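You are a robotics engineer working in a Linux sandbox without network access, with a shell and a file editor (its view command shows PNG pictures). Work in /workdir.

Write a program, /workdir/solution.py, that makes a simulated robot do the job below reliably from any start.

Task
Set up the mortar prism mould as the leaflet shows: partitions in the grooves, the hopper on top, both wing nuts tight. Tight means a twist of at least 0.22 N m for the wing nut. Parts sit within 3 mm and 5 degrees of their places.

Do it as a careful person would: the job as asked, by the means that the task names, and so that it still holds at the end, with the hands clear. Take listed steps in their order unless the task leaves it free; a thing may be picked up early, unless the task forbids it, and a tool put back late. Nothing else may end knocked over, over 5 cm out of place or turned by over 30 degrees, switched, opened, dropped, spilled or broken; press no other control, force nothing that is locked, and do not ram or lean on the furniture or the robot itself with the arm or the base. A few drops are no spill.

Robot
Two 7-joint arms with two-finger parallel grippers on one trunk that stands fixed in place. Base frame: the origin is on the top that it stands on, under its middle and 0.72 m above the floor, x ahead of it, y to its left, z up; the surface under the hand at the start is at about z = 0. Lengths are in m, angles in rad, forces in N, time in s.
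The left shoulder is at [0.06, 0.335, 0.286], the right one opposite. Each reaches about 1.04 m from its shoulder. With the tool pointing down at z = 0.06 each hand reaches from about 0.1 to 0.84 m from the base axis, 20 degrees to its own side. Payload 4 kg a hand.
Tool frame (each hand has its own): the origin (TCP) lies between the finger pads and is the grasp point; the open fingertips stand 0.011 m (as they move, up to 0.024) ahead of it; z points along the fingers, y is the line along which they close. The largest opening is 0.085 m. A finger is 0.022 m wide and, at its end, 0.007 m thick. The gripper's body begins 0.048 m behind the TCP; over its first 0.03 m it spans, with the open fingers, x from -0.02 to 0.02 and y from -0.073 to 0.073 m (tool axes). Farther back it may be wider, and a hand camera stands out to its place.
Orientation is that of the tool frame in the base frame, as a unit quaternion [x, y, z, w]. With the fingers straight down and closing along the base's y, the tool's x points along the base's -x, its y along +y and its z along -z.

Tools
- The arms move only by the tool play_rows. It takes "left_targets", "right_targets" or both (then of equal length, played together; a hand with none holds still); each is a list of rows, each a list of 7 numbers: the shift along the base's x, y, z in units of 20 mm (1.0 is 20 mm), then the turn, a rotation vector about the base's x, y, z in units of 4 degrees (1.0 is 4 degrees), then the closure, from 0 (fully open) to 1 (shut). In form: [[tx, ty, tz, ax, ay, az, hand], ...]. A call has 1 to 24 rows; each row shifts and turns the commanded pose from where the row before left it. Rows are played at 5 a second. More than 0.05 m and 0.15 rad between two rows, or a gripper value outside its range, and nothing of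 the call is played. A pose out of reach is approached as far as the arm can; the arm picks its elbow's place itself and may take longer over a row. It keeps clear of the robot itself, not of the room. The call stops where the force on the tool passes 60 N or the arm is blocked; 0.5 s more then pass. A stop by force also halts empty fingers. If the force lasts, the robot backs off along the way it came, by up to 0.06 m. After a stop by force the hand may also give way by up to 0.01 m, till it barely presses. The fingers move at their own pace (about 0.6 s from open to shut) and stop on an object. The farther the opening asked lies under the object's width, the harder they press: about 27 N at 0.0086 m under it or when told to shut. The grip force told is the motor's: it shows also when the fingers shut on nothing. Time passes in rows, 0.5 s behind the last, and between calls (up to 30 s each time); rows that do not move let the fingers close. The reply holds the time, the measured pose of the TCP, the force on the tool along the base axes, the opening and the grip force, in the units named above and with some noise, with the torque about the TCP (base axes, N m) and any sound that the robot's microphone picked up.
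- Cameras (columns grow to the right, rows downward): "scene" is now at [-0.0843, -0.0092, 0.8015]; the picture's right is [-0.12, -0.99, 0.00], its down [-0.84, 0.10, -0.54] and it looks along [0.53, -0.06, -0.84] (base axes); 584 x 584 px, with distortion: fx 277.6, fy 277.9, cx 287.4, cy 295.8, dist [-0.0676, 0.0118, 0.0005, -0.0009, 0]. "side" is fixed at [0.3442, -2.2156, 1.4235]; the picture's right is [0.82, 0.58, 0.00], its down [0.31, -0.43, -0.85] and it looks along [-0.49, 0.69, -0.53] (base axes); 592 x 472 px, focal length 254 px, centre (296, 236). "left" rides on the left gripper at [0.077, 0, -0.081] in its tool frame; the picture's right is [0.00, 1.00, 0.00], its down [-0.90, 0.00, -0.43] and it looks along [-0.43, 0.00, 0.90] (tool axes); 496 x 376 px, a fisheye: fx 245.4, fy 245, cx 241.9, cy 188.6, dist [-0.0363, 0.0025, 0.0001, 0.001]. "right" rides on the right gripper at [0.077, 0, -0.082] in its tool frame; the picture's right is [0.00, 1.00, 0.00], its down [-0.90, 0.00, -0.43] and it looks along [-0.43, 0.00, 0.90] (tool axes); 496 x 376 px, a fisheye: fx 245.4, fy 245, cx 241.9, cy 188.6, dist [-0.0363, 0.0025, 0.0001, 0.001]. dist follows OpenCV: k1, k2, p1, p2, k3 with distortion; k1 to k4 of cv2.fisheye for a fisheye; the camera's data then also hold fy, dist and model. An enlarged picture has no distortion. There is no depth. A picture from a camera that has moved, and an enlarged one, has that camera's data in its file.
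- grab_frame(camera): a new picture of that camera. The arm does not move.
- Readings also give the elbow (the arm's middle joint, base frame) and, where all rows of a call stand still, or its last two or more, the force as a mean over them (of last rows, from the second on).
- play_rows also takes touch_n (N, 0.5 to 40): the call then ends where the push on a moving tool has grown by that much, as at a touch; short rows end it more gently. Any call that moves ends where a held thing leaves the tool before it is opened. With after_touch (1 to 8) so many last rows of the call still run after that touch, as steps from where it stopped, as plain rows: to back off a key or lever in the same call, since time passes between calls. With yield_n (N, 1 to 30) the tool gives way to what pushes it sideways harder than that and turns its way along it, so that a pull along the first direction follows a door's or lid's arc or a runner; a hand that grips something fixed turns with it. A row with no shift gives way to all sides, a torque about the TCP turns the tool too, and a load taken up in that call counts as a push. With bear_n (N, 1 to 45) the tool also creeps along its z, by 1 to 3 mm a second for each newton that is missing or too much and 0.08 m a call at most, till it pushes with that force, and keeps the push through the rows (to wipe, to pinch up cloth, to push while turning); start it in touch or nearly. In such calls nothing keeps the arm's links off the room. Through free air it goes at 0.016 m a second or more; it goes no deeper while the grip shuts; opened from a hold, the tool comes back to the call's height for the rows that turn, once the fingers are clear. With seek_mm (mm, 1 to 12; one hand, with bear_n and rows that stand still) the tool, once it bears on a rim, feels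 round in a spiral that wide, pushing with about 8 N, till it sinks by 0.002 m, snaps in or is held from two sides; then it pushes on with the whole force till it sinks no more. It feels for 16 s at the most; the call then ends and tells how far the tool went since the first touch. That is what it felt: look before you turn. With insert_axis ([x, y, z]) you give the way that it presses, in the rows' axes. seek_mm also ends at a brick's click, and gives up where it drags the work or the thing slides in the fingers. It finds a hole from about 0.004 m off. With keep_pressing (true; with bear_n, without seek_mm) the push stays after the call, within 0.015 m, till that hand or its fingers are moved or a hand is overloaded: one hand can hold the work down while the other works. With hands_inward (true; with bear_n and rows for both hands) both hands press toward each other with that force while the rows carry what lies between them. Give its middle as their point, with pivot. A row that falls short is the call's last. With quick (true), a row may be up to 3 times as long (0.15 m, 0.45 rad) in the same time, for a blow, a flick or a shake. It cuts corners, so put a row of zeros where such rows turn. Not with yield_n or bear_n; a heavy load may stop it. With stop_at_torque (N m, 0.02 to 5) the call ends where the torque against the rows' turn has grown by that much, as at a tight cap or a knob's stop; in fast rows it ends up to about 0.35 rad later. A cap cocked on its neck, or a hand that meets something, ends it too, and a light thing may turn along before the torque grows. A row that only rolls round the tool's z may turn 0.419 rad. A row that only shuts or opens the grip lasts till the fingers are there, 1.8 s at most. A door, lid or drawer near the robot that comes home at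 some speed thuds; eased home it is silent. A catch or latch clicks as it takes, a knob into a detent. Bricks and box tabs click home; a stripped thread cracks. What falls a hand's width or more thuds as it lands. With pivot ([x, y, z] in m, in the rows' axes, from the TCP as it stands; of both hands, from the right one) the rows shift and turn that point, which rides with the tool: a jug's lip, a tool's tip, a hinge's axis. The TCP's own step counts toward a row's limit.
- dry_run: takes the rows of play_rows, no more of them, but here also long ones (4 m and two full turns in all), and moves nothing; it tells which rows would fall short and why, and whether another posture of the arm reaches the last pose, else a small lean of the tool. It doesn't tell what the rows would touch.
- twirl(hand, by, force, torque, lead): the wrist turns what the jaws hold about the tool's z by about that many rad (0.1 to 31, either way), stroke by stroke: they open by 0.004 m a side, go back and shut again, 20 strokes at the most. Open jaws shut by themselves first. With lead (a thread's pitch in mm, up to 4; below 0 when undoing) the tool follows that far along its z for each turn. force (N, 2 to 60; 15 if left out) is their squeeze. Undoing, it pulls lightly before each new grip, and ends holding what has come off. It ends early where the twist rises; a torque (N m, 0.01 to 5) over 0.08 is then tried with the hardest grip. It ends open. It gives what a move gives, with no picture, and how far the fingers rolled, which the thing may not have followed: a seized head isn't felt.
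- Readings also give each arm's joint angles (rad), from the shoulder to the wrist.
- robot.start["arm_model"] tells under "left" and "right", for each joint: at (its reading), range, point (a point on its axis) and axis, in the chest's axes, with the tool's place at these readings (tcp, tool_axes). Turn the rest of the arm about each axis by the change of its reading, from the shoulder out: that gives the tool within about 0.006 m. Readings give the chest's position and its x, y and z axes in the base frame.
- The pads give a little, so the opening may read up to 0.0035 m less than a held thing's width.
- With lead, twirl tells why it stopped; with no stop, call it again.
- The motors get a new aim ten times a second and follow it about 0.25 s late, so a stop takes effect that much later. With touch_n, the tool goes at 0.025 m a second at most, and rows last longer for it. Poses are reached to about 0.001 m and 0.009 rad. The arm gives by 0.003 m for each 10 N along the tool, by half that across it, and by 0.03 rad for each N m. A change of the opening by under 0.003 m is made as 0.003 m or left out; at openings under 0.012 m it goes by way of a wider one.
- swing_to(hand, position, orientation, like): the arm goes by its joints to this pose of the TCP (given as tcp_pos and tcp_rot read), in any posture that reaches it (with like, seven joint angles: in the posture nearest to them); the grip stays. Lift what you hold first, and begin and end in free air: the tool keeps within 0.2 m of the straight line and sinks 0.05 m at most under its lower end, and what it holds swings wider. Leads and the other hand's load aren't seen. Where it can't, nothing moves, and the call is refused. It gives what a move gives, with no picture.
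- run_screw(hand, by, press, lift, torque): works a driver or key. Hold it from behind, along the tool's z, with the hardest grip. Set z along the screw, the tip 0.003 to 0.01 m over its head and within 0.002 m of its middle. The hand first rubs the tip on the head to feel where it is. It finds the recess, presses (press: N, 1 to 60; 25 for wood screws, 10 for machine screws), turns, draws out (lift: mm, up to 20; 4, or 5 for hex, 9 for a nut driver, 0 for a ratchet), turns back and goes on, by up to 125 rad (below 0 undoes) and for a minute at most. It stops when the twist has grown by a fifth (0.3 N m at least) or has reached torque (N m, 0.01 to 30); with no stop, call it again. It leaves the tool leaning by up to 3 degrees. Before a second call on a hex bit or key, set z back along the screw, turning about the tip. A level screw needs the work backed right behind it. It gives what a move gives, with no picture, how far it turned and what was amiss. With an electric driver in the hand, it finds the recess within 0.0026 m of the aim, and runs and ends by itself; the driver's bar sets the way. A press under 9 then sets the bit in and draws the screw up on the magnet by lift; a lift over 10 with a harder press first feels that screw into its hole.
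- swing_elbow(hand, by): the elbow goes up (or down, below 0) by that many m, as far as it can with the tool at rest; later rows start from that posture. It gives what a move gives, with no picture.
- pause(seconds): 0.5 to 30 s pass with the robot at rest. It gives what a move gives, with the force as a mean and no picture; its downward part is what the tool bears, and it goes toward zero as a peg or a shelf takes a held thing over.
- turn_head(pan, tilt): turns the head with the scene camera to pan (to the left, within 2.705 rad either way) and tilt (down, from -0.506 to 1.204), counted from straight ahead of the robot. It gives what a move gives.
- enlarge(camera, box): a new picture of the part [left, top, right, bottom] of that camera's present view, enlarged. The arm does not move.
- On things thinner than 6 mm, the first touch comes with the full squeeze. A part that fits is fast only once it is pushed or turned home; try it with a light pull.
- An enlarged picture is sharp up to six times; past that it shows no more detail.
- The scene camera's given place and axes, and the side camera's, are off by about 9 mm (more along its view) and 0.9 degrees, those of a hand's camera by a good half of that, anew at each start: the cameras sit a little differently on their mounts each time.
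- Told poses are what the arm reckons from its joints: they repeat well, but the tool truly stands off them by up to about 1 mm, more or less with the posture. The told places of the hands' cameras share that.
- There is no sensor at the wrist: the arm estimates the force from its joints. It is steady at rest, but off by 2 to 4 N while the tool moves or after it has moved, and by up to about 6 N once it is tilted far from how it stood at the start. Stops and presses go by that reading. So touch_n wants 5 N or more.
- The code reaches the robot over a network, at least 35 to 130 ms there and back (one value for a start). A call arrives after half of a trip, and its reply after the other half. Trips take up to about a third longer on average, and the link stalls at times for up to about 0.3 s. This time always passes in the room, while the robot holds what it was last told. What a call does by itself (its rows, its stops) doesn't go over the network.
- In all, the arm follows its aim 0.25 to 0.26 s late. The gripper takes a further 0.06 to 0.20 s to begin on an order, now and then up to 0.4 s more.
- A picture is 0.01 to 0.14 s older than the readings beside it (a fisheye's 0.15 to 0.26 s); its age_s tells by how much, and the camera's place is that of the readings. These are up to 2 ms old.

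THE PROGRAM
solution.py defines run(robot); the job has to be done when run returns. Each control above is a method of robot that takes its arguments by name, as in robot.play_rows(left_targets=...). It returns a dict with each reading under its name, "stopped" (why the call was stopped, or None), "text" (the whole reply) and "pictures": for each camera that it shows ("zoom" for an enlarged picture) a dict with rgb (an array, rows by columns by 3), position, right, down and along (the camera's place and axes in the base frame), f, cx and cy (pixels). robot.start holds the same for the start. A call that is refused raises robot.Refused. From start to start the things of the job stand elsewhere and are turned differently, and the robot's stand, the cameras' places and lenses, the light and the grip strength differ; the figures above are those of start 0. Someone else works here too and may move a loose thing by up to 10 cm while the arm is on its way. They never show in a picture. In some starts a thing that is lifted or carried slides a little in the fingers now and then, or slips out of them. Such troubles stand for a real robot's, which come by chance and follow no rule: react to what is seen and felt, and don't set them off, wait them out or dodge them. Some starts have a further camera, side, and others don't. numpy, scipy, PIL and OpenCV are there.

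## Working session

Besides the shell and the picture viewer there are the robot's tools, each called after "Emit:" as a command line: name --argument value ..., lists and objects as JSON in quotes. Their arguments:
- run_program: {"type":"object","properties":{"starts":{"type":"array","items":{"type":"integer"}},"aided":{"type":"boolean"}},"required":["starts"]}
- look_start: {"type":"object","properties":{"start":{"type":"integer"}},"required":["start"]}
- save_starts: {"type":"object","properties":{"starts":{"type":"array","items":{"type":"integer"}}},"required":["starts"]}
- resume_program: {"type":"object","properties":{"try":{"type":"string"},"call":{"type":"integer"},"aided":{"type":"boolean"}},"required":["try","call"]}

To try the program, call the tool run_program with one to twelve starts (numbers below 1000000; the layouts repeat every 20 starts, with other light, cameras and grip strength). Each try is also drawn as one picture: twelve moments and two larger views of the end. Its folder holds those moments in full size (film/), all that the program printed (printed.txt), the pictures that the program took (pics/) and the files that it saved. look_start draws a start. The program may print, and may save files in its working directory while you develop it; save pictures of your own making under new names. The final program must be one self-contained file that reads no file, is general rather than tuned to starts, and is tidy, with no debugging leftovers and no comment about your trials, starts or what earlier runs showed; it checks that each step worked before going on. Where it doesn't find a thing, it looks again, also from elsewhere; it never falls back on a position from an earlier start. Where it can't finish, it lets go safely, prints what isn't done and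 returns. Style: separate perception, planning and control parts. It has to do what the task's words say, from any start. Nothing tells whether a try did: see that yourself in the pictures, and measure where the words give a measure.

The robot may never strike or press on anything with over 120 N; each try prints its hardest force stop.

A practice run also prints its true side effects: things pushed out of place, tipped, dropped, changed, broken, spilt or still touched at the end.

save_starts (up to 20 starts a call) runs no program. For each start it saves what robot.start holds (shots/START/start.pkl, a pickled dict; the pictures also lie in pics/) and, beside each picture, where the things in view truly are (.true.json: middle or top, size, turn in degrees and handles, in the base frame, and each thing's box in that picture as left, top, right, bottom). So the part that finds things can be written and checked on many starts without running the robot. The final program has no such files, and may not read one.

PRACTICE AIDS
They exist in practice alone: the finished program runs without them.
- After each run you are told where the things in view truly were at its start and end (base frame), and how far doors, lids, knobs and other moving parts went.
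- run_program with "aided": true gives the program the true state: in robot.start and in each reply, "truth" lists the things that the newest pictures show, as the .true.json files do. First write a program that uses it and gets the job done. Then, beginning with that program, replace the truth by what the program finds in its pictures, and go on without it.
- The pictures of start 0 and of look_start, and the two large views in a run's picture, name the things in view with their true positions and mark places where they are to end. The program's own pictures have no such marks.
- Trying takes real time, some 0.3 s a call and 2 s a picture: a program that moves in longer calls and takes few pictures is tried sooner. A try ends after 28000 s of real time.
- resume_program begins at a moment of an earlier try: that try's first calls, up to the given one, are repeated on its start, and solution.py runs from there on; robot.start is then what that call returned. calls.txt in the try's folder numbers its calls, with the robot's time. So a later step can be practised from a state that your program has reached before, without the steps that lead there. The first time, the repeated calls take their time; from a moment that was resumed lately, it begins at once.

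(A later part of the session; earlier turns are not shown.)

```bash
cd /workdir/dev; cat src/w_skills.py
```

```text
# ======================================================================
# Control: handling the parts
# ======================================================================

TOUCH, PUSH, SHOVE = 9, 10, 15
HOVER_HIGH, HOVER_LOW = 0.045, 0.012
TIGHT, SNUG, MOST_STROKES, CLEAR_OF_WINGS = 0.45, 2 * MM, 18, NUT_SPAN + 0.012
SEATED, THREADED, DEEP_IN_GROOVES = 2.5 * MM, 2.2 * MM, 0.012
PAD_FRICTION = 0.58
JAW_PLAY = 0.55  # how far the jaws can turn on a nut's hub till they meet its wings
GIVE = 0.15 * MM  # how far the arm gives sideways for each newton
AIM_OFFSETS = 0.7 * MM * np.array([(0, 0), (0, 0), (1, 1), (-1, -1), (1, -1), (-1, 1)])


def turned_since(start, tool):
    """How far a tool that points down has turned clockwise, within a stroke."""
    return wrap(yaw_of(start) - yaw_of(tool) - STROKE / 2) + STROKE / 2


class Fitter(Cell):
    """Takes parts, lays them down and sets them into the mould."""

    def inspect(self, arm, thing):
        """The thing as the hand's camera shows it from close by."""
        arm.rest(1)
        found = recognise(arm.look(thing.points, margin=25), thing, self.scene.obstacles(thing))
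        self.scene.replace(thing)
        if not found:
            raise Lost(f"the {thing.kind.name} is not where it was seen")
        self.scene.things = [other for other in self.scene.things if overlap(other, found.solids) < 0.2] + [found]
        return found

    def look_closer(self, thing):
        """Inspect a thing from where the least of it is hidden."""
        arm = min(self.arms, key=lambda arm: np.linalg.norm(arm.kinematics.shoulder - thing.place))
        solids = self.scene.obstacles(thing)
        goals = [downward(*thing.place + height * Z, yaw) for height in (0.14, 0.19) for yaw in np.arange(8) * np.pi / 4]
        goals.sort(key=lambda T: solids.hide(thing.points, (T @ arm.lens_in_tool)[:3, 3]).mean())
        self.park(arm.other)
        self.go(arm, goals)
        return self.inspect(arm, thing)

    def line_up(self, plan, choose):
        """Bring the hand before the thing, and plan anew for what it sees there till the plan holds."""
        arm = plan.arm
        self.park(arm.other)
        self.ease(arm)
        for _ in range(3):
            arm.set_opening(plan.pick.opening)
            self.go(arm, [backed(plan.pick.tool)], [plan.pick.tool])
            thing = self.inspect(arm, plan.thing)
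            plan = choose(thing, [arm]) if thing.kind is plan.thing.kind else None
            if not plan or distance(backed(plan.pick.tool), arm.pose) < 0.015 > angle_between(plan.pick.tool, arm.pose) / 20:
                break
        return plan

    def grasp(self, plan):
        """Bring the jaws round the thing and close them. They may stop short, if that leaves a hold."""
        arm, stance, grip, thing = plan.arm, plan.pick, plan.grip, plan.thing

        def shortfall():
            return (inverse(arm.pose) @ stance.tool)[2, 3]

        stopped = arm.move(backed(stance.tool, 0.008), 0.008, touch_n=TOUCH) or arm.move(stance.tool, 0.004, touch_n=TOUCH)
        if stopped and thing.kind in THICKNESS and not grip.across and shortfall() < grip.bite - 6 * MM:
            arm.set_opening(0)  # this rights a plate that leans
            arm.set_opening(grip.width + 5 * MM)
            stopped = arm.move(stance.tool, 0.004, touch_n=TOUCH)
        if stopped and shortfall() < grip.bite - (2 * MM if grip.across or thing.kind in SMALL_PARTS else 9 * MM):
            stopped = arm.move(backed(arm.pose, 1.5 * MM + tip_ahead(grip.width) - tip_ahead(arm.opening)))
        if stopped:
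            self.release(arm, stance)
            raise Jammed(f"the jaws do not get round the {thing.kind.name}")
        self.close_on(arm, thing, grip, stance)

    def close_on(self, arm, thing, grip, stance):
        arm.set_opening(0)
        excess = arm.opening - grip.width
        if not -5 * MM < excess < 3 * MM:
            self.release(arm, stance)
            raise (Jammed if excess > 0 else Lost)(f"the jaws do not close on the {thing.kind.name} as planned")
        arm.held = Held(thing.kind, grip, inverse(grip.tool))
        self.scene.replace(thing)

    def take_hold(self, plan):
        plan.arm.set_opening(plan.pick.opening)
        self.go(plan.arm, [backed(plan.pick.tool)], [plan.pick.tool])
        self.grasp(plan)

    def lift_out(self, arm, stance, thing):
        way = backed if thing.kind in SMALL_PARTS else lifted
        if arm.move(way(stance.tool, 0.02), 0.005, touch_n=17) or arm.move(way(stance.tool)):
            arm.move(stance.tool, 0.004, touch_n=TOUCH)
            self.release(arm, stance)
            self.scene.replace(None, thing)
            raise Jammed(f"the {thing.kind.name} does not come free")

    @staticmethod
    def draw_up(arm):
        """Raise the end of a jammed plate by a long, steady pull, no harder than the pads can hold."""
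        start, idle, most = arm.pose, arm.force, PAD_FRICTION * arm.reading("grasp_force")
        for _ in range(80):
            load = arm.force - idle
            if most + load[2] > 0:
                arm.move(moved(arm.pose, (*GIVE * load[:2], np.clip((most + load[2]) / 3, 1.2, 4) * MM)))
            if idle[2] - arm.force[2] > 0.6 * most:
                arm.order("pause", seconds=20)
            say('   pull',round(distance(start,arm.pose)*1e3,1),arm.force-idle,round(most,1))
            if distance(start, arm.pose) > 0.04:
                return

    def work_loose(self, plan):
        """Free a plate, which the arm holds by an end, from what jams it.

        The jaws stay round it on their way to its middle, lest it topple; they may drag it a little.
        """
        arm, grip = plan.arm, plan.grip
        self.draw_up(arm)
        arm.move(lifted(arm.pose, -0.07), 0.004, touch_n=TOUCH)
        middle = Grip(shift(-grip.contact[0, 3]) @ grip.contact, grip.bite, grip.width)
        thing = askew(plan.thing.kind, flat_pose(*arm.part[:2, 3], RACK_HEIGHT + 0.016, yaw_of(arm.part)))
        arm.held = None
        arm.set_opening(grip.width + 8 * MM)
        for _ in range(4):
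            arm.move(thing.pose @ middle.tool, 0.005, touch_n=TOUCH)
            arm.rest(2)
            seen = recognise(arm.look(thing.points, margin=40), thing, self.scene.obstacles()) or thing
            along = (inverse(thing.frame) @ seen.frame)[0, 3]
            thing = askew(thing.kind, thing.pose @ shift(along))
            say('   slid',round(along*1e3,1),six(inverse(thing.pose@middle.tool)@arm.pose))
            if abs((inverse(thing.pose) @ arm.pose @ inverse(middle.tool))[0, 3]) < 6 * MM:
                break
        stance = Stance(arm.pose, plan.pick.opening, backed)
        self.close_on(arm, thing, middle, stance)
        self.lift_out(arm, stance, thing)
        self.refit(arm, jolted=True)

    def refit(self, arm, points=(), jolted=False):
        """Look at the held part, and at further points, and note how the part sits in the jaws.

        A partition shows little but its top edge, so its end under the camera is looked at closely too.
        """
        arm.rest(2)
        kind = arm.held.kind
        views = [arm.look(np.vstack([apply(arm.part, kind.shape.points), *points]))]
        if kind is PARTITION:
            ends = apply(arm.part, lattice([-0.076, 0.076], [0], [-PLATE_HEIGHT / 2, PLATE_HEIGHT / 2]))
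            views.append(arm.look(ends[[np.linalg.norm(ends - views[0].eye, axis=1).argmin()]]))
        fit = fit_held(views, kind, arm.part, arm.pose, self.scene.obstacles(), jolted)
        if fit.support > 0.4:
            arm.held.in_tool = inverse(arm.pose) @ fit.pose
        return [view.hiding(kind.shape.solids.at(arm.part)) for view in views]

    def release(self, arm, stance):
        arm.held = None
        arm.set_opening(stance.opening)
        arm.move(stance.way(arm.pose, 0.012), 0.004)
        arm.move(stance.way(arm.pose, APPROACH - 0.012))

    def carry(self, arm, part, then):
        """Bring the held part to that pose."""
        if arm.held.kind in SMALL_PARTS and self.scene.steps[0][0].thing:
            for place in self.scene.way_round(arm.part[:3, 3], part[:3, 3]):
                with contextlib.suppress(Blocked):
                    self.go(arm, [arm.tool_for(pose(place + height * Z, part[:3, :3])) for height in (0.1, 0.14)])
        self.go(arm, [arm.tool_for(part)], then)

    def lay_down(self, plan):
        arm, goal = plan.arm, plan.place.tool @ inverse(plan.grip.tool)
        self.carry(arm, lifted(goal, HOVER_HIGH), [arm.tool_for(goal)])
        self.refit(arm)
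        if not arm.move(arm.tool_for(lifted(goal, 0.006)), 0.008, touch_n=TOUCH):
            arm.move(arm.tool_for(lifted(goal, -0.001)), 0.002, touch_n=6)
        say('  down',six(arm.pose),arm.force,arm.opening)
        self.release(arm, plan.place)
        truth(self.link,plan.result.kind.name,plan.result.pose)
        self.scene.replace(None, plan.result)

    def let_go(self, arm):
        """Put away what the hand holds; where that cannot be done, lower it onto what is below and open."""
        if not arm.held:
            return
        plans = Planner(self.scene, [arm]).putting_away(arm, askew(arm.held.kind, arm.part), arm.held.grip)
        for plan in itertools.islice(plans, 0, 12, 3):
            try:
                return self.lay_down(plan)
            except Setback:
                if not arm.held:
                    raise
        stance = Stance(arm.pose, arm.opening + 0.012, lifted)
        arm.held = None
        arm.move(lifted(arm.pose, 0.02 - arm.pose[2, 3]), 0.005, touch_n=TOUCH)
        self.release(arm, stance)
        raise Lost("a part had to be let go")

    def hand_over(self, giver):
        """Pass a plate that is held by its edges to the other hand, which takes it by its faces."""
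        taker, planner = giver.other, Planner(self.scene, self.arms)
        offers = list(itertools.islice(planner.offers(giver), 2))
        self.go(giver, offers)
        for look in (True, False):
            plan = planner.taking_over(giver, giver.pose, giver.links())
            if not plan:
                raise Setback("the other hand cannot take the plate over")
            taker.set_opening(plan.pick.opening)
            self.go(taker, [backed(plan.pick.tool)])
            say('  offer',giver.side,six(giver.pose),giver.joints.round(1),taker.joints.round(1),six(plan.grip.tool))
            if look:
                taker.rest(1)
                view = taker.look(apply(giver.part, giver.held.kind.shape.points))
                fit = fit_offered(view, giver.held.kind, giver.part, gripper_solids(giver.opening).at(giver.pose))
                if fit.support < 0.4:
                    raise Setback("the plate does not show in the hand that offers it")
                giver.held.in_tool = inverse(giver.pose) @ fit.pose
        self.grasp(plan)
        say('  taken',six(inverse(plan.pick.tool)@taker.pose),taker.force,giver.force)
        self.release(giver, Stance(giver.pose, PLATE_HEIGHT + 0.012, backed))
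        self.park(giver)

    @staticmethod
    def lead_into_grooves(arm, entry):
        """Dip a partition's far end and nose it into its groove; then let the near end down, wagging it."""
        far = -np.sign(arm.pose[:3, 0] @ entry[:3, 0])
        corner = shift(far * PARTITION_SIZE[0] / 2, 0, -PLATE_HEIGHT / 2)

        def tool(ahead, aside, depth, dip, wag):
            there = shift(far * ahead * MM, aside * MM, -depth * MM) @ turn(Z, wag * DEG) @ turn(Y, far * dip * DEG)
            return arm.tool_for(entry @ corner @ there @ inverse(corner))

        waves = np.sin(np.arange(1, 21) * np.pi / 4)
        arm.play([tool(-6, 0, depth, dip, 0) for depth, dip in ((-3, 0), (-3, 0), (1, 1.6), (6, 3.3), (6, 3.3))]
                 + [tool(ahead, 2 * wave, 6, 3.3, 0) for ahead, wave in zip(np.linspace(-3, 2, 16), waves)])
        say('   nosed',six(inverse(entry)@arm.part),arm.force,arm.reading('moment'))
        arm.play([tool(2, 0, 6, dip, 0.9 * wave) for dip, wave in zip(np.linspace(2.2, 0, 20), waves)] + [tool(0, 0, 8, 0, 0)] * 2)

    def lower_into(self, arm, slot, goal, offset):
        """Aim by pictures of both the part and the mould, and lower the part. Returns the goal as they show it."""
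        kind, views = slot.kind, []
        target = [apply(lifted(goal, by), kind.shape.points) for by in (0, -0.05 * (kind is NUT))]
        for height in (HOVER_HIGH, HOVER_LOW):
            arm.move(arm.tool_for(lifted(goal, slot.depth + height)))
            views = self.refit(arm, target) + views * (kind in SMALL_PARTS)
        frame = fit_mould(views, self.scene, arm.base_frame, kind)
        seen = frame @ inverse(arm.base_frame) @ goal
        goal = seen @ shift(*offset)
        if kind is PARTITION:
            self.lead_into_grooves(arm, lifted(goal, slot.depth))
            say('   felt',six(inverse(lifted(goal, slot.depth))@arm.part),arm.force,arm.reading('moment')); truth(self.link,'partition',arm.part)
        else:
            arm.move(arm.tool_for(lifted(goal, slot.depth + 0.003)))

        def press_down():
            """Lower the part for as long as it sinks; the rubbing of a groove can feel like a touch."""
            for _ in range(5):
                before = arm.part[2, 3]
                arm.move(lifted(arm.pose, goal[2, 3] - before - 0.004), 0.004, touch_n=7)
                if arm.part[2, 3] < goal[2, 3] + SEATED or before - arm.part[2, 3] < 1.5 * MM:
                    break
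            return arm.part[2, 3] - goal[2, 3]

        if SEATED < press_down() < slot.depth + 0.004 and kind is not PARTITION:
            say('   seek from', round((arm.part[2, 3] - goal[2, 3])*1e3,1))
            arm.rest(2, bear_n=PUSH, seek_mm=3, insert_axis=[0, 0, -1])
            press_down()
        return seen

    def start_thread(self, arm, seat):
        """Give the held nut its first half turn. Returns whether it has taken the thread; if not, it is turned back."""
        axis, start = pose(arm.part[:3, 3]), arm.pose

        def turning(first, last):
            return [axis @ turn(Z, -angle) @ inverse(axis) @ start for angle in np.linspace(first, last, 25)[1:]]

        arm.play(turning(0, STROKE), stop_at_torque=0.3)
        arm.move(lifted(arm.pose, seat[2, 3] - arm.part[2, 3]), 0.002, touch_n=7)
        say('started',six(inverse(pose(seat[:3,3]))@arm.part),arm.opening,arm.force,arm.reading('moment'))
        if arm.part[2, 3] < seat[2, 3] + THREADED:
            return True
        arm.play(turning(turned_since(start, arm.pose), 0))
        return False

    def in_grooves(self, arm, seat):
        """Whether both ends of the held partition are so far down their grooves that it slides home when let go."""
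        if DEEP_IN_GROOVES < arm.part[2, 3] - seat[2, 3] < PLATE_HEIGHT - 0.01:
            self.refit(arm, jolted=True)
            say('   stuck',six(inverse(seat)@arm.part))
            return arm.part[2, 3] + abs(arm.part[2, 0]) * PARTITION_SIZE[0] / 2 - seat[2, 3] < PLATE_HEIGHT - 6 * MM
        return arm.part[2, 3] - seat[2, 3] <= DEEP_IN_GROOVES

    def insert(self, arm, slot, goal):
        """Set the held part into its slot. A partition that misses its grooves swings, and has to be grasped anew."""
        kind, goal = slot.kind, arm.base_frame @ inverse(self.scene.base.frame) @ goal
        tool = arm.tool_for(goal)
        self.carry(arm, lifted(goal, slot.depth + HOVER_HIGH), [tool, *stroke(tool) * (kind is NUT)])
        for offset in AIM_OFFSETS[:1 if kind is PARTITION else None]:
            seat = self.lower_into(arm, slot, goal, offset)
            if (self.in_grooves(arm, seat) if kind is PARTITION
                    else arm.part[2, 3] < seat[2, 3] + SEATED and (kind is not NUT or self.start_thread(arm, seat))):
                return
            arm.move(lifted(arm.pose, seat[2, 3] + slot.depth + HOVER_HIGH - arm.part[2, 3]), 0.01)
            self.refit(arm, jolted=True)
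        raise Setback(f"the {kind.name} does not go in")

    def confirm(self, arm, slot, part):
        """Look at a part that was let go in its slot, and note it there if it sits right. Returns its pose as seen."""
        scene = self.scene
        arm.rest(1)
        views = [arm.look(apply(part, slot.kind.shape.points), margin=25)]
        seat = arm.base_frame @ inverse(scene.base.frame) @ scene.seat(slot)
        guesses = [flat_pose(*seat[:2, 3], part[2, 3] if slot.kind is NUT else seat[2, 3], yaw_of(part)), part]
        if slot.kind is NUT:
            guesses += [guesses[0] @ turn(Z, yaw * DEG) for yaw in range(-45, 46, 15)]
        slot.thing = None
        slot.thing, seen = find_seated(views, scene, arm.base_frame, slot, guesses)
        if not slot.thing:
            raise Lost(f"the {slot.kind.name} does not sit right")
        return seen

    @staticmethod
    def pull_tight(arm, start):
        """Turn the nut in the jaws by half a turn at the most, trying the twist wherever it rises. Is it tight?"""
        idle = arm.twist
        for _ in range(12):
            stopped = arm.roll(STROKE - turned_since(start, arm.pose), 0.13, stop_at_torque=0.3)
            for _ in range(8 if stopped else 0):
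                arm.roll(0.025)
                say('   twist',round(turned_since(start,arm.pose)/DEG,1),arm.opening,arm.twist,idle)
                if min(arm.twist, arm.twist - idle) > TIGHT:
                    return True
            if turned_since(start, arm.pose) > STROKE - 0.1:
                break
        return False

    def turn_down(self, arm, tool, free, most):
        """Turn a nut by half turns, the `free` ones briskly; the jaws stay at one height, and the nut sinks between them.

        Returns the angle turned, and whether the nut is tight.
        """
        total, tight = 0.0, False
        for count in range(most):
            if count:
                arm.set_opening(CLEAR_OF_WINGS)
                arm.play([tool @ turn(Z, angle) for angle in np.linspace(STROKE, 0, 11)[1:]])
            arm.set_opening(0)
            if count < free:
                arm.roll(STROKE, stop_at_torque=TIGHT)
            else:
                tight = self.pull_tight(arm, tool)
            turned = turned_since(tool, arm.pose)
            say('stroke',count,free,tool[:3,3]*1e3,round(turned/DEG),arm.opening,arm.force,arm.reading('moment'))
            total += turned
            if tight or turned < STROKE - 0.1:
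                break
            tool = moved(tool, GIVE / 2 * arm.force * (1, 1, 0))
        return total, tight

    def screw_down(self, plan, partner):
        """Run a nut down its stud and tighten it.

        A nut that bears alone would lever the hopper up, so it stops short of its sleeve till its partner is down too.
        """
        arm, slot, tool = plan.arm, plan.slot, plan.pick.tool
        self.park(arm.other)
        arm.set_opening(CLEAR_OF_WINGS)
        self.go(arm, [backed(tool)], [tool, *stroke(tool)])
        nut = self.confirm(arm, slot, arm.base_frame @ inverse(self.scene.base.frame) @ slot.thing.pose)
        tool = min((flat_pose(*nut[:2, 3], SLEEVE_TOP, yaw_of(nut) + yaw) @ plan.grip.tool for yaw in (0, np.pi)),
                   key=lambda T: angle_between(T, tool))
        stance = Stance(tool, CLEAR_OF_WINGS, lifted)
        if arm.move(backed(tool, 0.03)) or arm.move(tool, 0.005, touch_n=TOUCH):
            self.release(arm, stance)
            raise Lost("the jaws do not get round the wing nut")
        free = int((slot.gap - 0.6 * MM) / (PITCH * STROKE / (2 * np.pi)))
        turned, tight = self.turn_down(arm, tool, free, MOST_STROKES if partner.gap < SNUG else free)
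        partner.tight &= turned < JAW_PLAY + 0.35
        nut = arm.pose @ inverse(plan.grip.tool)
        self.release(arm, stance)
        self.confirm(arm, slot, nut)
        truth(self.link,'nut');truth(self.link,'sleeve')
        slot.tight = tight and slot.gap < SNUG
        if tight and not slot.tight:
            raise Setback("a wing nut binds above its sleeve")

    def shove(self, plan):
        """Push a thing along the bench, for as long as it slides easily. It has to be found anew after that."""
        arm, start = plan.arm, plan.pick.tool
        arm.set_opening(0)
        self.go(arm, [backed(start)], [start, plan.place.tool])
        if arm.move(start, 0.005, touch_n=TOUCH):
            arm.move(backed(arm.pose, 2 * MM))
        if arm.pose[2, 3] - start[2, 3] < np.ptp(plan.thing.points[:, 2]) - 4 * MM:
            arm.move(lifted(plan.place.tool, arm.pose[2, 3] - start[2, 3]), 0.005, touch_n=SHOVE)
            arm.move(moved(arm.pose, -0.004 * unit(plan.place.tool[:3, 3] - start[:3, 3])))
        self.release(arm, plan.place)
        raise Lost(f"the {plan.thing.kind.name} had to be pushed out of a tight place")

    def perform(self, plan):
        arm = plan.arm
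        if not plan.grip:
            return self.shove(plan)
        self.take_hold(plan)
        self.lift_out(arm, plan.pick, plan.thing)
        if not plan.place:
            return self.hand_over(arm)
        if not plan.slot:
            return self.lay_down(plan)
        self.insert(arm, plan.slot, plan.place.tool @ inverse(plan.grip.tool))
        part = arm.part
        self.release(arm, plan.place)
        self.confirm(arm, plan.slot, part)
```

```bash
cd /workdir/dev; cat src/y_job.py src/v_survey.py src/t_control.py
```

```text
# ======================================================================
# The job
# ======================================================================

MOST_MOVES, MOST_SETBACKS_IN_A_ROW = 120, 10


class Job:
    """Follows the leaflet step by step, and takes up a step again where it went wrong."""

    def __init__(self, robot):
        self.fitter = Fitter(robot)
        self.scene, self.arms = self.fitter.scene, self.fitter.arms
        self.surveyed = False

    @contextlib.contextmanager
    def attempting(self, plan):
        """Note a plan that goes wrong, so that another is preferred next time."""
        try:
            yield
        except Setback:
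            self.scene.failures.append(plan)
            self.scene.mishaps += [plan.thing.place, plan.arm.pose[:3, 3]]
            raise

    def move(self, things, choose):
        plan = choose(things, self.arms)
        if not plan:
            self.scene.mishaps += [thing.place for thing in (self.scene.base, *things)]
            plan = next(filter(None, (choose([self.fitter.look_closer(thing)], self.arms) for thing in things)), None)
        if not plan:
            raise Lost("no part for this step can be found and taken")
        with self.attempting(plan):
            plan = self.fitter.line_up(plan, lambda thing, arms: choose([thing], arms))
            try:
                if plan:
                    self.fitter.perform(plan)
            except Jammed:
                if not self.loosen(plan.thing):
                    raise

    def loosen(self, thing):
        """Take a plate that is jammed or hemmed in by an end, and work it loose. Returns whether an end could be taken."""
        for plan in Planner(self.scene, self.arms).loosenings(thing):
            with contextlib.suppress(Jammed):
                self.fitter.park(plan.arm.other)
                self.fitter.take_hold(plan)
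            if plan.arm.held:
                self.fitter.work_loose(plan)
                return True
        return False

    def onward(self, things, arms):
        return Planner(self.scene, arms).next_move(things, self.arms)

    def aside(self, things, arms):
        return Planner(self.scene, arms).next_move(things, self.arms, early=True)

    def clear_the_way(self):
        """Small parts that the finished mould would wall in are first laid where they can be taken."""
        due = self.scene.open_slots()[0].kind
        for thing in [thing for thing in self.scene.things if thing.kind in SMALL_PARTS and thing.kind is not due]:
            if not Planner(self.scene.when_due(thing.kind), self.arms).graspable(thing, 2.5) and self.aside([thing], self.arms):
                self.move([thing], self.aside)

    def tighten(self):
        """Work on the higher of the nuts that are not tight."""
        slot = max(self.scene.open_slots(), key=lambda slot: slot.gap)
        plan = Planner(self.scene, self.arms).tightening(slot)
        if not plan:
            raise Lost("no way is found to turn a wing nut")
        with self.attempting(plan):
            self.fitter.screw_down(plan, next(other for other in self.scene.steps[-1] if other is not slot))

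    def advance(self):
        """Make one move toward the leaflet's next step."""
        if not self.scene.base:
            return self.fitter.first_look()
        for arm in self.arms:
            if arm.held:
                self.scene.mishaps.append(arm.pose[:3, 3])
                return self.fitter.let_go(arm)
        if not self.surveyed:
            self.fitter.survey()
            self.surveyed = True
            return self.clear_the_way()
        if all(slot.thing for slot in self.scene.slots):
            return self.tighten()
        kind = self.scene.open_slots()[0].kind
        things = [thing for thing in self.scene.things if thing.kind is kind]
        fallen = [thing for thing in things if fallen_plate(thing) or thing.ground > RACK_HEIGHT]
        return self.move(fallen or things, self.onward)

    def work(self):
        setbacks = 0
        for _ in range(MOST_MOVES):
            done = sum(slot.done for slot in self.scene.slots)
            try:
                self.advance()
            except Setback as setback:
                say('SETBACK', repr(setback))
                print(f"Setback: {setback}.")
                self.surveyed &= not isinstance(setback, Lost)
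                setbacks += 1
            if sum(slot.done for slot in self.scene.slots) > done:
                setbacks = 0
            if not self.scene.open_slots() or setbacks >= MOST_SETBACKS_IN_A_ROW:
                return

    def withdraw(self):
        for step, arm in itertools.product((self.fitter.let_go, self.fitter.park), self.arms) if self.scene.base else ():
            with contextlib.suppress(Setback):
                step(arm)

    def report(self):
        missing = [f"{slot.kind.name} not {'tight' if slot.thing else 'in place'}" for slot in self.scene.slots if not slot.done]
        print(f"Not done: {', '.join(missing)}." if missing else "The mould is set up and both wing nuts are tight.")


def run(robot):
    job = Job(robot)
    job.work()
    job.withdraw()
    job.report()


# ======================================================================
# Control: travelling and surveying
# ======================================================================

PARK_OFFSET = 0.4
VANTAGES = ((0.0, 0.28), (0.07, 0.24), (0.03, 0.2))


def downward(x, y, z, yaw):
    """The tool pointing down; at yaw 0 its camera is on the side of the base's +x."""
    return flat_pose(x, y, z, yaw) @ DOWN


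class Cell:
    """The two arms and the scene that they work in."""

    def __init__(self, robot):
        self.link, self.scene = Link(robot), Scene()
        self.left, self.right = self.arms = Arm(self.link, "left"), Arm(self.link, "right")
        self.left.other, self.right.other = self.right, self.left
        self.vantages = itertools.cycle(VANTAGES)

    def router(self, arm):
        return Router(arm.kinematics, BENCH + self.scene.obstacles(), arm.other.body(), arm.hand())

    def ease(self, arm):
        """Swing the elbow back where it has wandered to an awkward place."""
        joints = self.router(arm).easier_posture(arm.joints, arm.pose)
        if joints is not None:
            say('  ease',arm.joints.round(1))
            with contextlib.suppress(Refused):
                arm.swing(arm.pose, joints)

    def go(self, arm, goals, then=()):
        """Travel to one of the goals, from which the arm can go on through `then`."""
        router = self.router(arm)

        def still_clear(poses):
            return router.follows(arm.joints, poses) is not None

        def swing(T, joints):
            try:
                return arm.swing(T, joints)
            except Refused:
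                say('   refused',arm.joints.round(1),joints.round(1))
                router.refused.append(np.array([arm.joints, joints]))
                return False

        for _ in range(12):
            route = router.best_route(arm.joints, arm.pose, goals, then)
            if not route:
                way_out = router.way_out(arm.joints, arm.pose)
                if way_out:
                    arm.travel(way_out, still_clear)
                elif not router.narrow():
                    break
                say('   narrow or way out',bool(way_out))
                continue
            predicted(router, arm, route)
            if (arm.travel(route.before, still_clear) and all(swing(*ends) for ends in route.swings)
                    and arm.travel(route.after, still_clear) and router.follows(arm.joints, [arm.pose], then) is not None):
                return predicted(router, arm)
            say('   replan', arm.joints)
        raise Blocked(f"the {arm.side} arm finds no clear way")

    def hover(self, arm, x, y, z, yaw):
        """Bring the tool to about that place, pointing down, and let it come to rest."""
        inward = -np.sign(y - self.scene.base.place[1])
        self.go(arm, [downward(x + dx, y + inward * dy, z, yaw + turned * DEG)
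                      for dy in (0, 0.04, 0.08) for dx in (0, 0.05) for turned in (0, -15, 15, -30, 30)])
        arm.rest(1)

    def park(self, arm):
        """Take the arm well aside of the base plate."""
        x, y, _ = self.scene.base.place
        aside = np.sign(arm.kinematics.shoulder[1])
        if aside * (arm.pose[1, 3] - y) < PARK_OFFSET - 0.09 or arm.pose[2, 3] < 0.23:
            self.hover(arm, x, y + aside * PARK_OFFSET, 0.28, 0)
        self.ease(arm)
        arm.parked_body = arm.body()

    def first_look(self):
        """Find the walls and the base plate, roughly, in the pictures of the start; failing that, with the head turned."""
        pictures = self.link.robot.start["pictures"]
        views, robot = [arm.view(pictures[arm.side]) for arm in self.arms], self.left.body() + self.right.body()
        for pan in (None, 0.3, -0.4, 0.7):
            if pan:
                self.link.call("turn_head", pan=pan, tilt=1.0)
                pictures = self.link.call("grab_frame", camera="scene")["pictures"]
            views.append(View(pictures["scene"], Mount(), None, robot))
            bases = [poses[0] for view in views for poses in find_by_colour(view, BASE)]
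            if bases:
                base = max(bases, key=lambda thing: thing.score)
                base.frame = flat_pose(*base.place, wrap(yaw_of(base.frame), np.pi))
                self.scene.room, self.scene.base = BenchMap(views).room().grown(0.01), base
                return
        raise Setback("the base plate is not found")

    def calibrate(self, arm):
        """Fit the camera's mount, and the base plate, to three close views of the plate."""
        base, views = self.scene.base, []
        for yaw in (np.pi, np.pi / 2, 0):
            self.hover(arm, *base.place[:2], 0.19, yaw)
            views.append(arm.look(base.points, margin=20))
        found = [poses[0] for view in views for poses in find_by_colour(view, BASE) if poses[0].score > 0.85]
        if found:
            yaw = np.mean([wrap(yaw_of(thing.frame), np.pi) for thing in found])
            base.frame = flat_pose(*np.mean([thing.place for thing in found], axis=0), yaw)
        for reach in (0.008, 0.003):
            base = base.fitted(views, reach, mount=arm.mount)
        if base.score < 0.5:
            raise Setback("the base plate does not show clearly")
        self.scene.base, arm.base_frame = base, base.frame

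    def note_seated(self, arm, views):
        """Note the parts that sit in their slots already, as one may that slipped out of the jaws over it."""
        scene = self.scene
        for step in scene.steps:
            for slot in (slot for slot in step if not slot.thing):
                seat = arm.base_frame @ inverse(scene.base.frame) @ scene.seat(slot)
                guesses = [seat] if slot.kind is not NUT else [
                    lifted(seat, -share * NUT_TRAVEL) @ turn(Z, yaw * DEG) for share in (0, 0.5, 1) for yaw in range(0, 180, 20)]
                slot.thing, _ = find_seated(views, scene, arm.base_frame, slot, guesses)
            if not all(slot.thing for slot in step):
                return

    def survey(self):
        """Look over the whole bench with both hands' cameras, from other places each time, and list the loose parts."""
        scene, views, close = self.scene, [], {arm: [] for arm in self.arms}
        ahead, height = next(self.vantages)
        scene.mishaps += [thing.place for thing in scene.things if thing.kind in THICKNESS]
        for arm, steps in ((self.right, (-0.38, -0.19, 0)), (self.left, (0.4, 0.2, 0))):
            self.park(arm.other)
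            for yaw, order in ((np.pi, steps), (0, steps[::-1])):
                for step in order:
                    self.hover(arm, scene.base.place[0] + ahead, scene.base.place[1] + step, height, yaw)
                    views.append(arm.look_around())
                    if step == 0 and arm.base_frame is not None:
                        close[arm].append(arm.look(scene.base.points))
                if arm.base_frame is None:
                    self.calibrate(arm)
        self.park(self.left)
        self.note_seated(self.left, close[self.left])
        bench = BenchMap(views)
        if not len(scene.spots):
            scene.room = bench.room().grown(0.005)
        scene.things = find_parts(views, scene.base, scene.fixed(), scene.wanted(), scene.mishaps)
        scene.spots, scene.elbow_room = bench.elbow_room(union(t.solids for t in scene.things if t.kind.colour))


# ======================================================================
# Control: one arm with its gripper and camera
# ======================================================================

STRETCH = 9


class Setback(Exception):
    """A step did not go as planned."""


class Refused(Setback):
    """The robot refuses a call."""


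class Blocked(Setback):
    """An arm finds no clear way."""


class Lost(Setback):
    """A part is not where it was thought to be."""


class Jammed(Lost):
    """The jaws cannot get round a part, or it does not come free."""


class Link:
    """The connection to the robot, with its newest readings."""

    def __init__(self, robot):
        self.robot, self.readings = robot, dict(robot.start)

    def call(self, name, **arguments):
        try:
            reply = getattr(self.robot, name)(**arguments)
        except self.robot.Refused as refusal:
            raise Refused(f"{name} was refused: {refusal}") from None
        self.readings.update(reply)
        return reply


class Held:
    """A part in the jaws: its pose in the tool frame, and the least opening that still holds it."""

    def __init__(self, kind, grip, in_tool):
        self.kind, self.grip, self.in_tool = kind, grip, in_tool
        self.least = 0.6 * THICKNESS.get(kind, grip.width) - 2 * MM


class Arm:
    def __init__(self, link, side):
        self.link, self.side = link, side
        start = link.robot.start
        chest = pose(start["chest position"], np.array(start["chest axes"]).T)
        self.kinematics = Kinematics(start["arm_model"][side], chest)
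        self.mount = Mount()
        self.lens = View(start["pictures"][side], Mount())
        self.lens_in_tool = inverse(self.pose) @ self.lens.told
        self.closure = 1 - min(self.opening / FULL_OPENING, 1)
        self.held, self.other, self.parked_body, self.base_frame = None, None, None, None

    def reading(self, name):
        return self.link.readings[f"{self.side}_{name}"]

    @property
    def pose(self):
        return pose(self.reading("tcp_pos"), Rotation.from_quat(self.reading("tcp_rot")).as_matrix())

    @property
    def joints(self):
        return np.array(self.reading("joint angles"))

    @property
    def opening(self):
        return float(np.clip(self.reading("opening"), 0, FULL_OPENING))

    @property
    def force(self):
        return np.array(self.reading("ft_force"))

    @property
    def twist(self):
        return self.reading("moment")[2]

    @property
    def part(self):
        """The pose of the held part."""
        return self.pose @ self.held.in_tool

    def tool_for(self, part):
        """The tool pose that brings the held part to that pose."""
        return part @ inverse(self.held.in_tool)

    def rows_to(self, poses):
        rows, last = [], self.pose
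        for T in poses:
            rows.append([*(T[:3, 3] - last[:3, 3]) / 0.02, *rotation_between(last, T) / (4 * DEG), self.closure])
            last = T
        return [[float(v) for v in row] for row in rows]

    def order(self, name, **arguments):
        """One call that moves this arm. Returns why it stopped early, if it did."""
        stopped = self.link.call(name, **arguments)["stopped"]
        for arm in (self, self.other):
            if arm.held and arm.opening < arm.held.least:
                name, arm.held = arm.held.kind.name, None
                raise Lost(f"the {name} slipped out of the jaws")
        return stopped

    def play(self, poses, **options):
        """Lead the tool through the poses. A held part that only shifts in the jaws does not end the move."""
        jolts = 0
        while poses:
            poses = straight(self.pose, poses[0], step=0.048, turn_step=0.145) + poses[1:]
            part, poses = poses[:24], poses[24:]
            stopped = self.order("play_rows", **{f"{self.side}_targets": self.rows_to(part)}, **options)
            if stopped and "left the tool" in stopped and jolts < 5:
                reached = np.argmin([distance(T, self.pose) + 0.1 * angle_between(T, self.pose) for T in part])
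                poses, jolts = part[reached:] + poses, jolts + 1
            elif stopped:
                return stopped
        return None

    def set_opening(self, opening):
        self.closure = float(np.clip(1 - opening / FULL_OPENING, 0, 1))
        self.rest(1)

    def rest(self, rows=2, **options):
        still = [[0.0] * 6 + [self.closure]] * rows
        return self.order("play_rows", **{f"{self.side}_targets": still}, **options)

    def move(self, goal, step=0.03, **options):
        return self.play(straight(self.pose, goal, step=step), **options)

    def roll(self, angle, step=0.27, **options):
        """Turn the tool about its own z."""
        angles = np.linspace(0, angle, int(np.ceil(abs(angle) / step)) + 1)[1:]
        return self.play([self.pose @ turn(Z, a) for a in angles], **options)

    def travel(self, poses, still_clear):
        """Play the poses stretch by stretch, as long as the rest is clear from the posture that the arm has come to."""
        for i in range(0, len(poses), STRETCH):
            if i and not still_clear(poses[i:]):
                return False
            stopped = self.play(poses[i:i + STRETCH])
            if stopped:
                raise Setback(f"the {self.side} arm was stopped: {stopped}")
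        return True

    def swing(self, T, joints):
        stopped = self.order("swing_to", hand=self.side, position=T[:3, 3].tolist(), like=joints.tolist(),
                             orientation=Rotation.from_matrix(T[:3, :3]).as_quat().tolist())
        if stopped and "left the tool" not in stopped:
            raise Setback(f"the {self.side} arm was stopped: {stopped}")
        return not stopped

    def links(self):
        """The arm from its foot to its wrist, as spheres."""
        centres, radii, _ = link_spheres(self.kinematics, self.joints[None])
        x, y, z = self.kinematics.shoulder
        return Spheres(centres[0], radii) + Spheres(lattice([x], [y], np.linspace(0.03, z, 7)), 0.05)

    def hand(self):
        """The hand and what it holds, as spheres in the tool frame."""
        load = self.held.kind.spheres.at(self.held.in_tool) if self.held else Spheres()
        return gripper_spheres(round(self.opening, 3)) + load

    def body(self):
        return self.links() + self.hand().at(self.pose)

    def view(self, picture):
        return View(picture, self.mount, gripper_solids(self.opening).at(self.pose), self.links() + self.other.body())

    def look_around(self):
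        """A whole picture from the hand's camera."""
        return self.view(self.link.call("grab_frame", camera=self.side)["pictures"][self.side])

    def look(self, points, margin=8):
        """An enlarged picture of the points from the hand's camera."""
        pixels = self.lens.project(points, self.pose @ self.lens_in_tool @ self.mount.error)
        size = np.array([self.lens.width, self.lens.height])
        pixels = np.clip(pixels, 0, size)
        low, high = pixels.min(axis=0) - margin, pixels.max(axis=0) + margin
        half = np.clip((high - low).max() / 2, 42, 170)
        middle = np.clip((low + high) / 2, half, size - half)
        frame = [int(v) for v in (*(middle - half), *(middle + half))]
        picture = self.link.call("enlarge", camera=self.side, box=frame)["pictures"]["zoom"]
        return self.view(picture)
```

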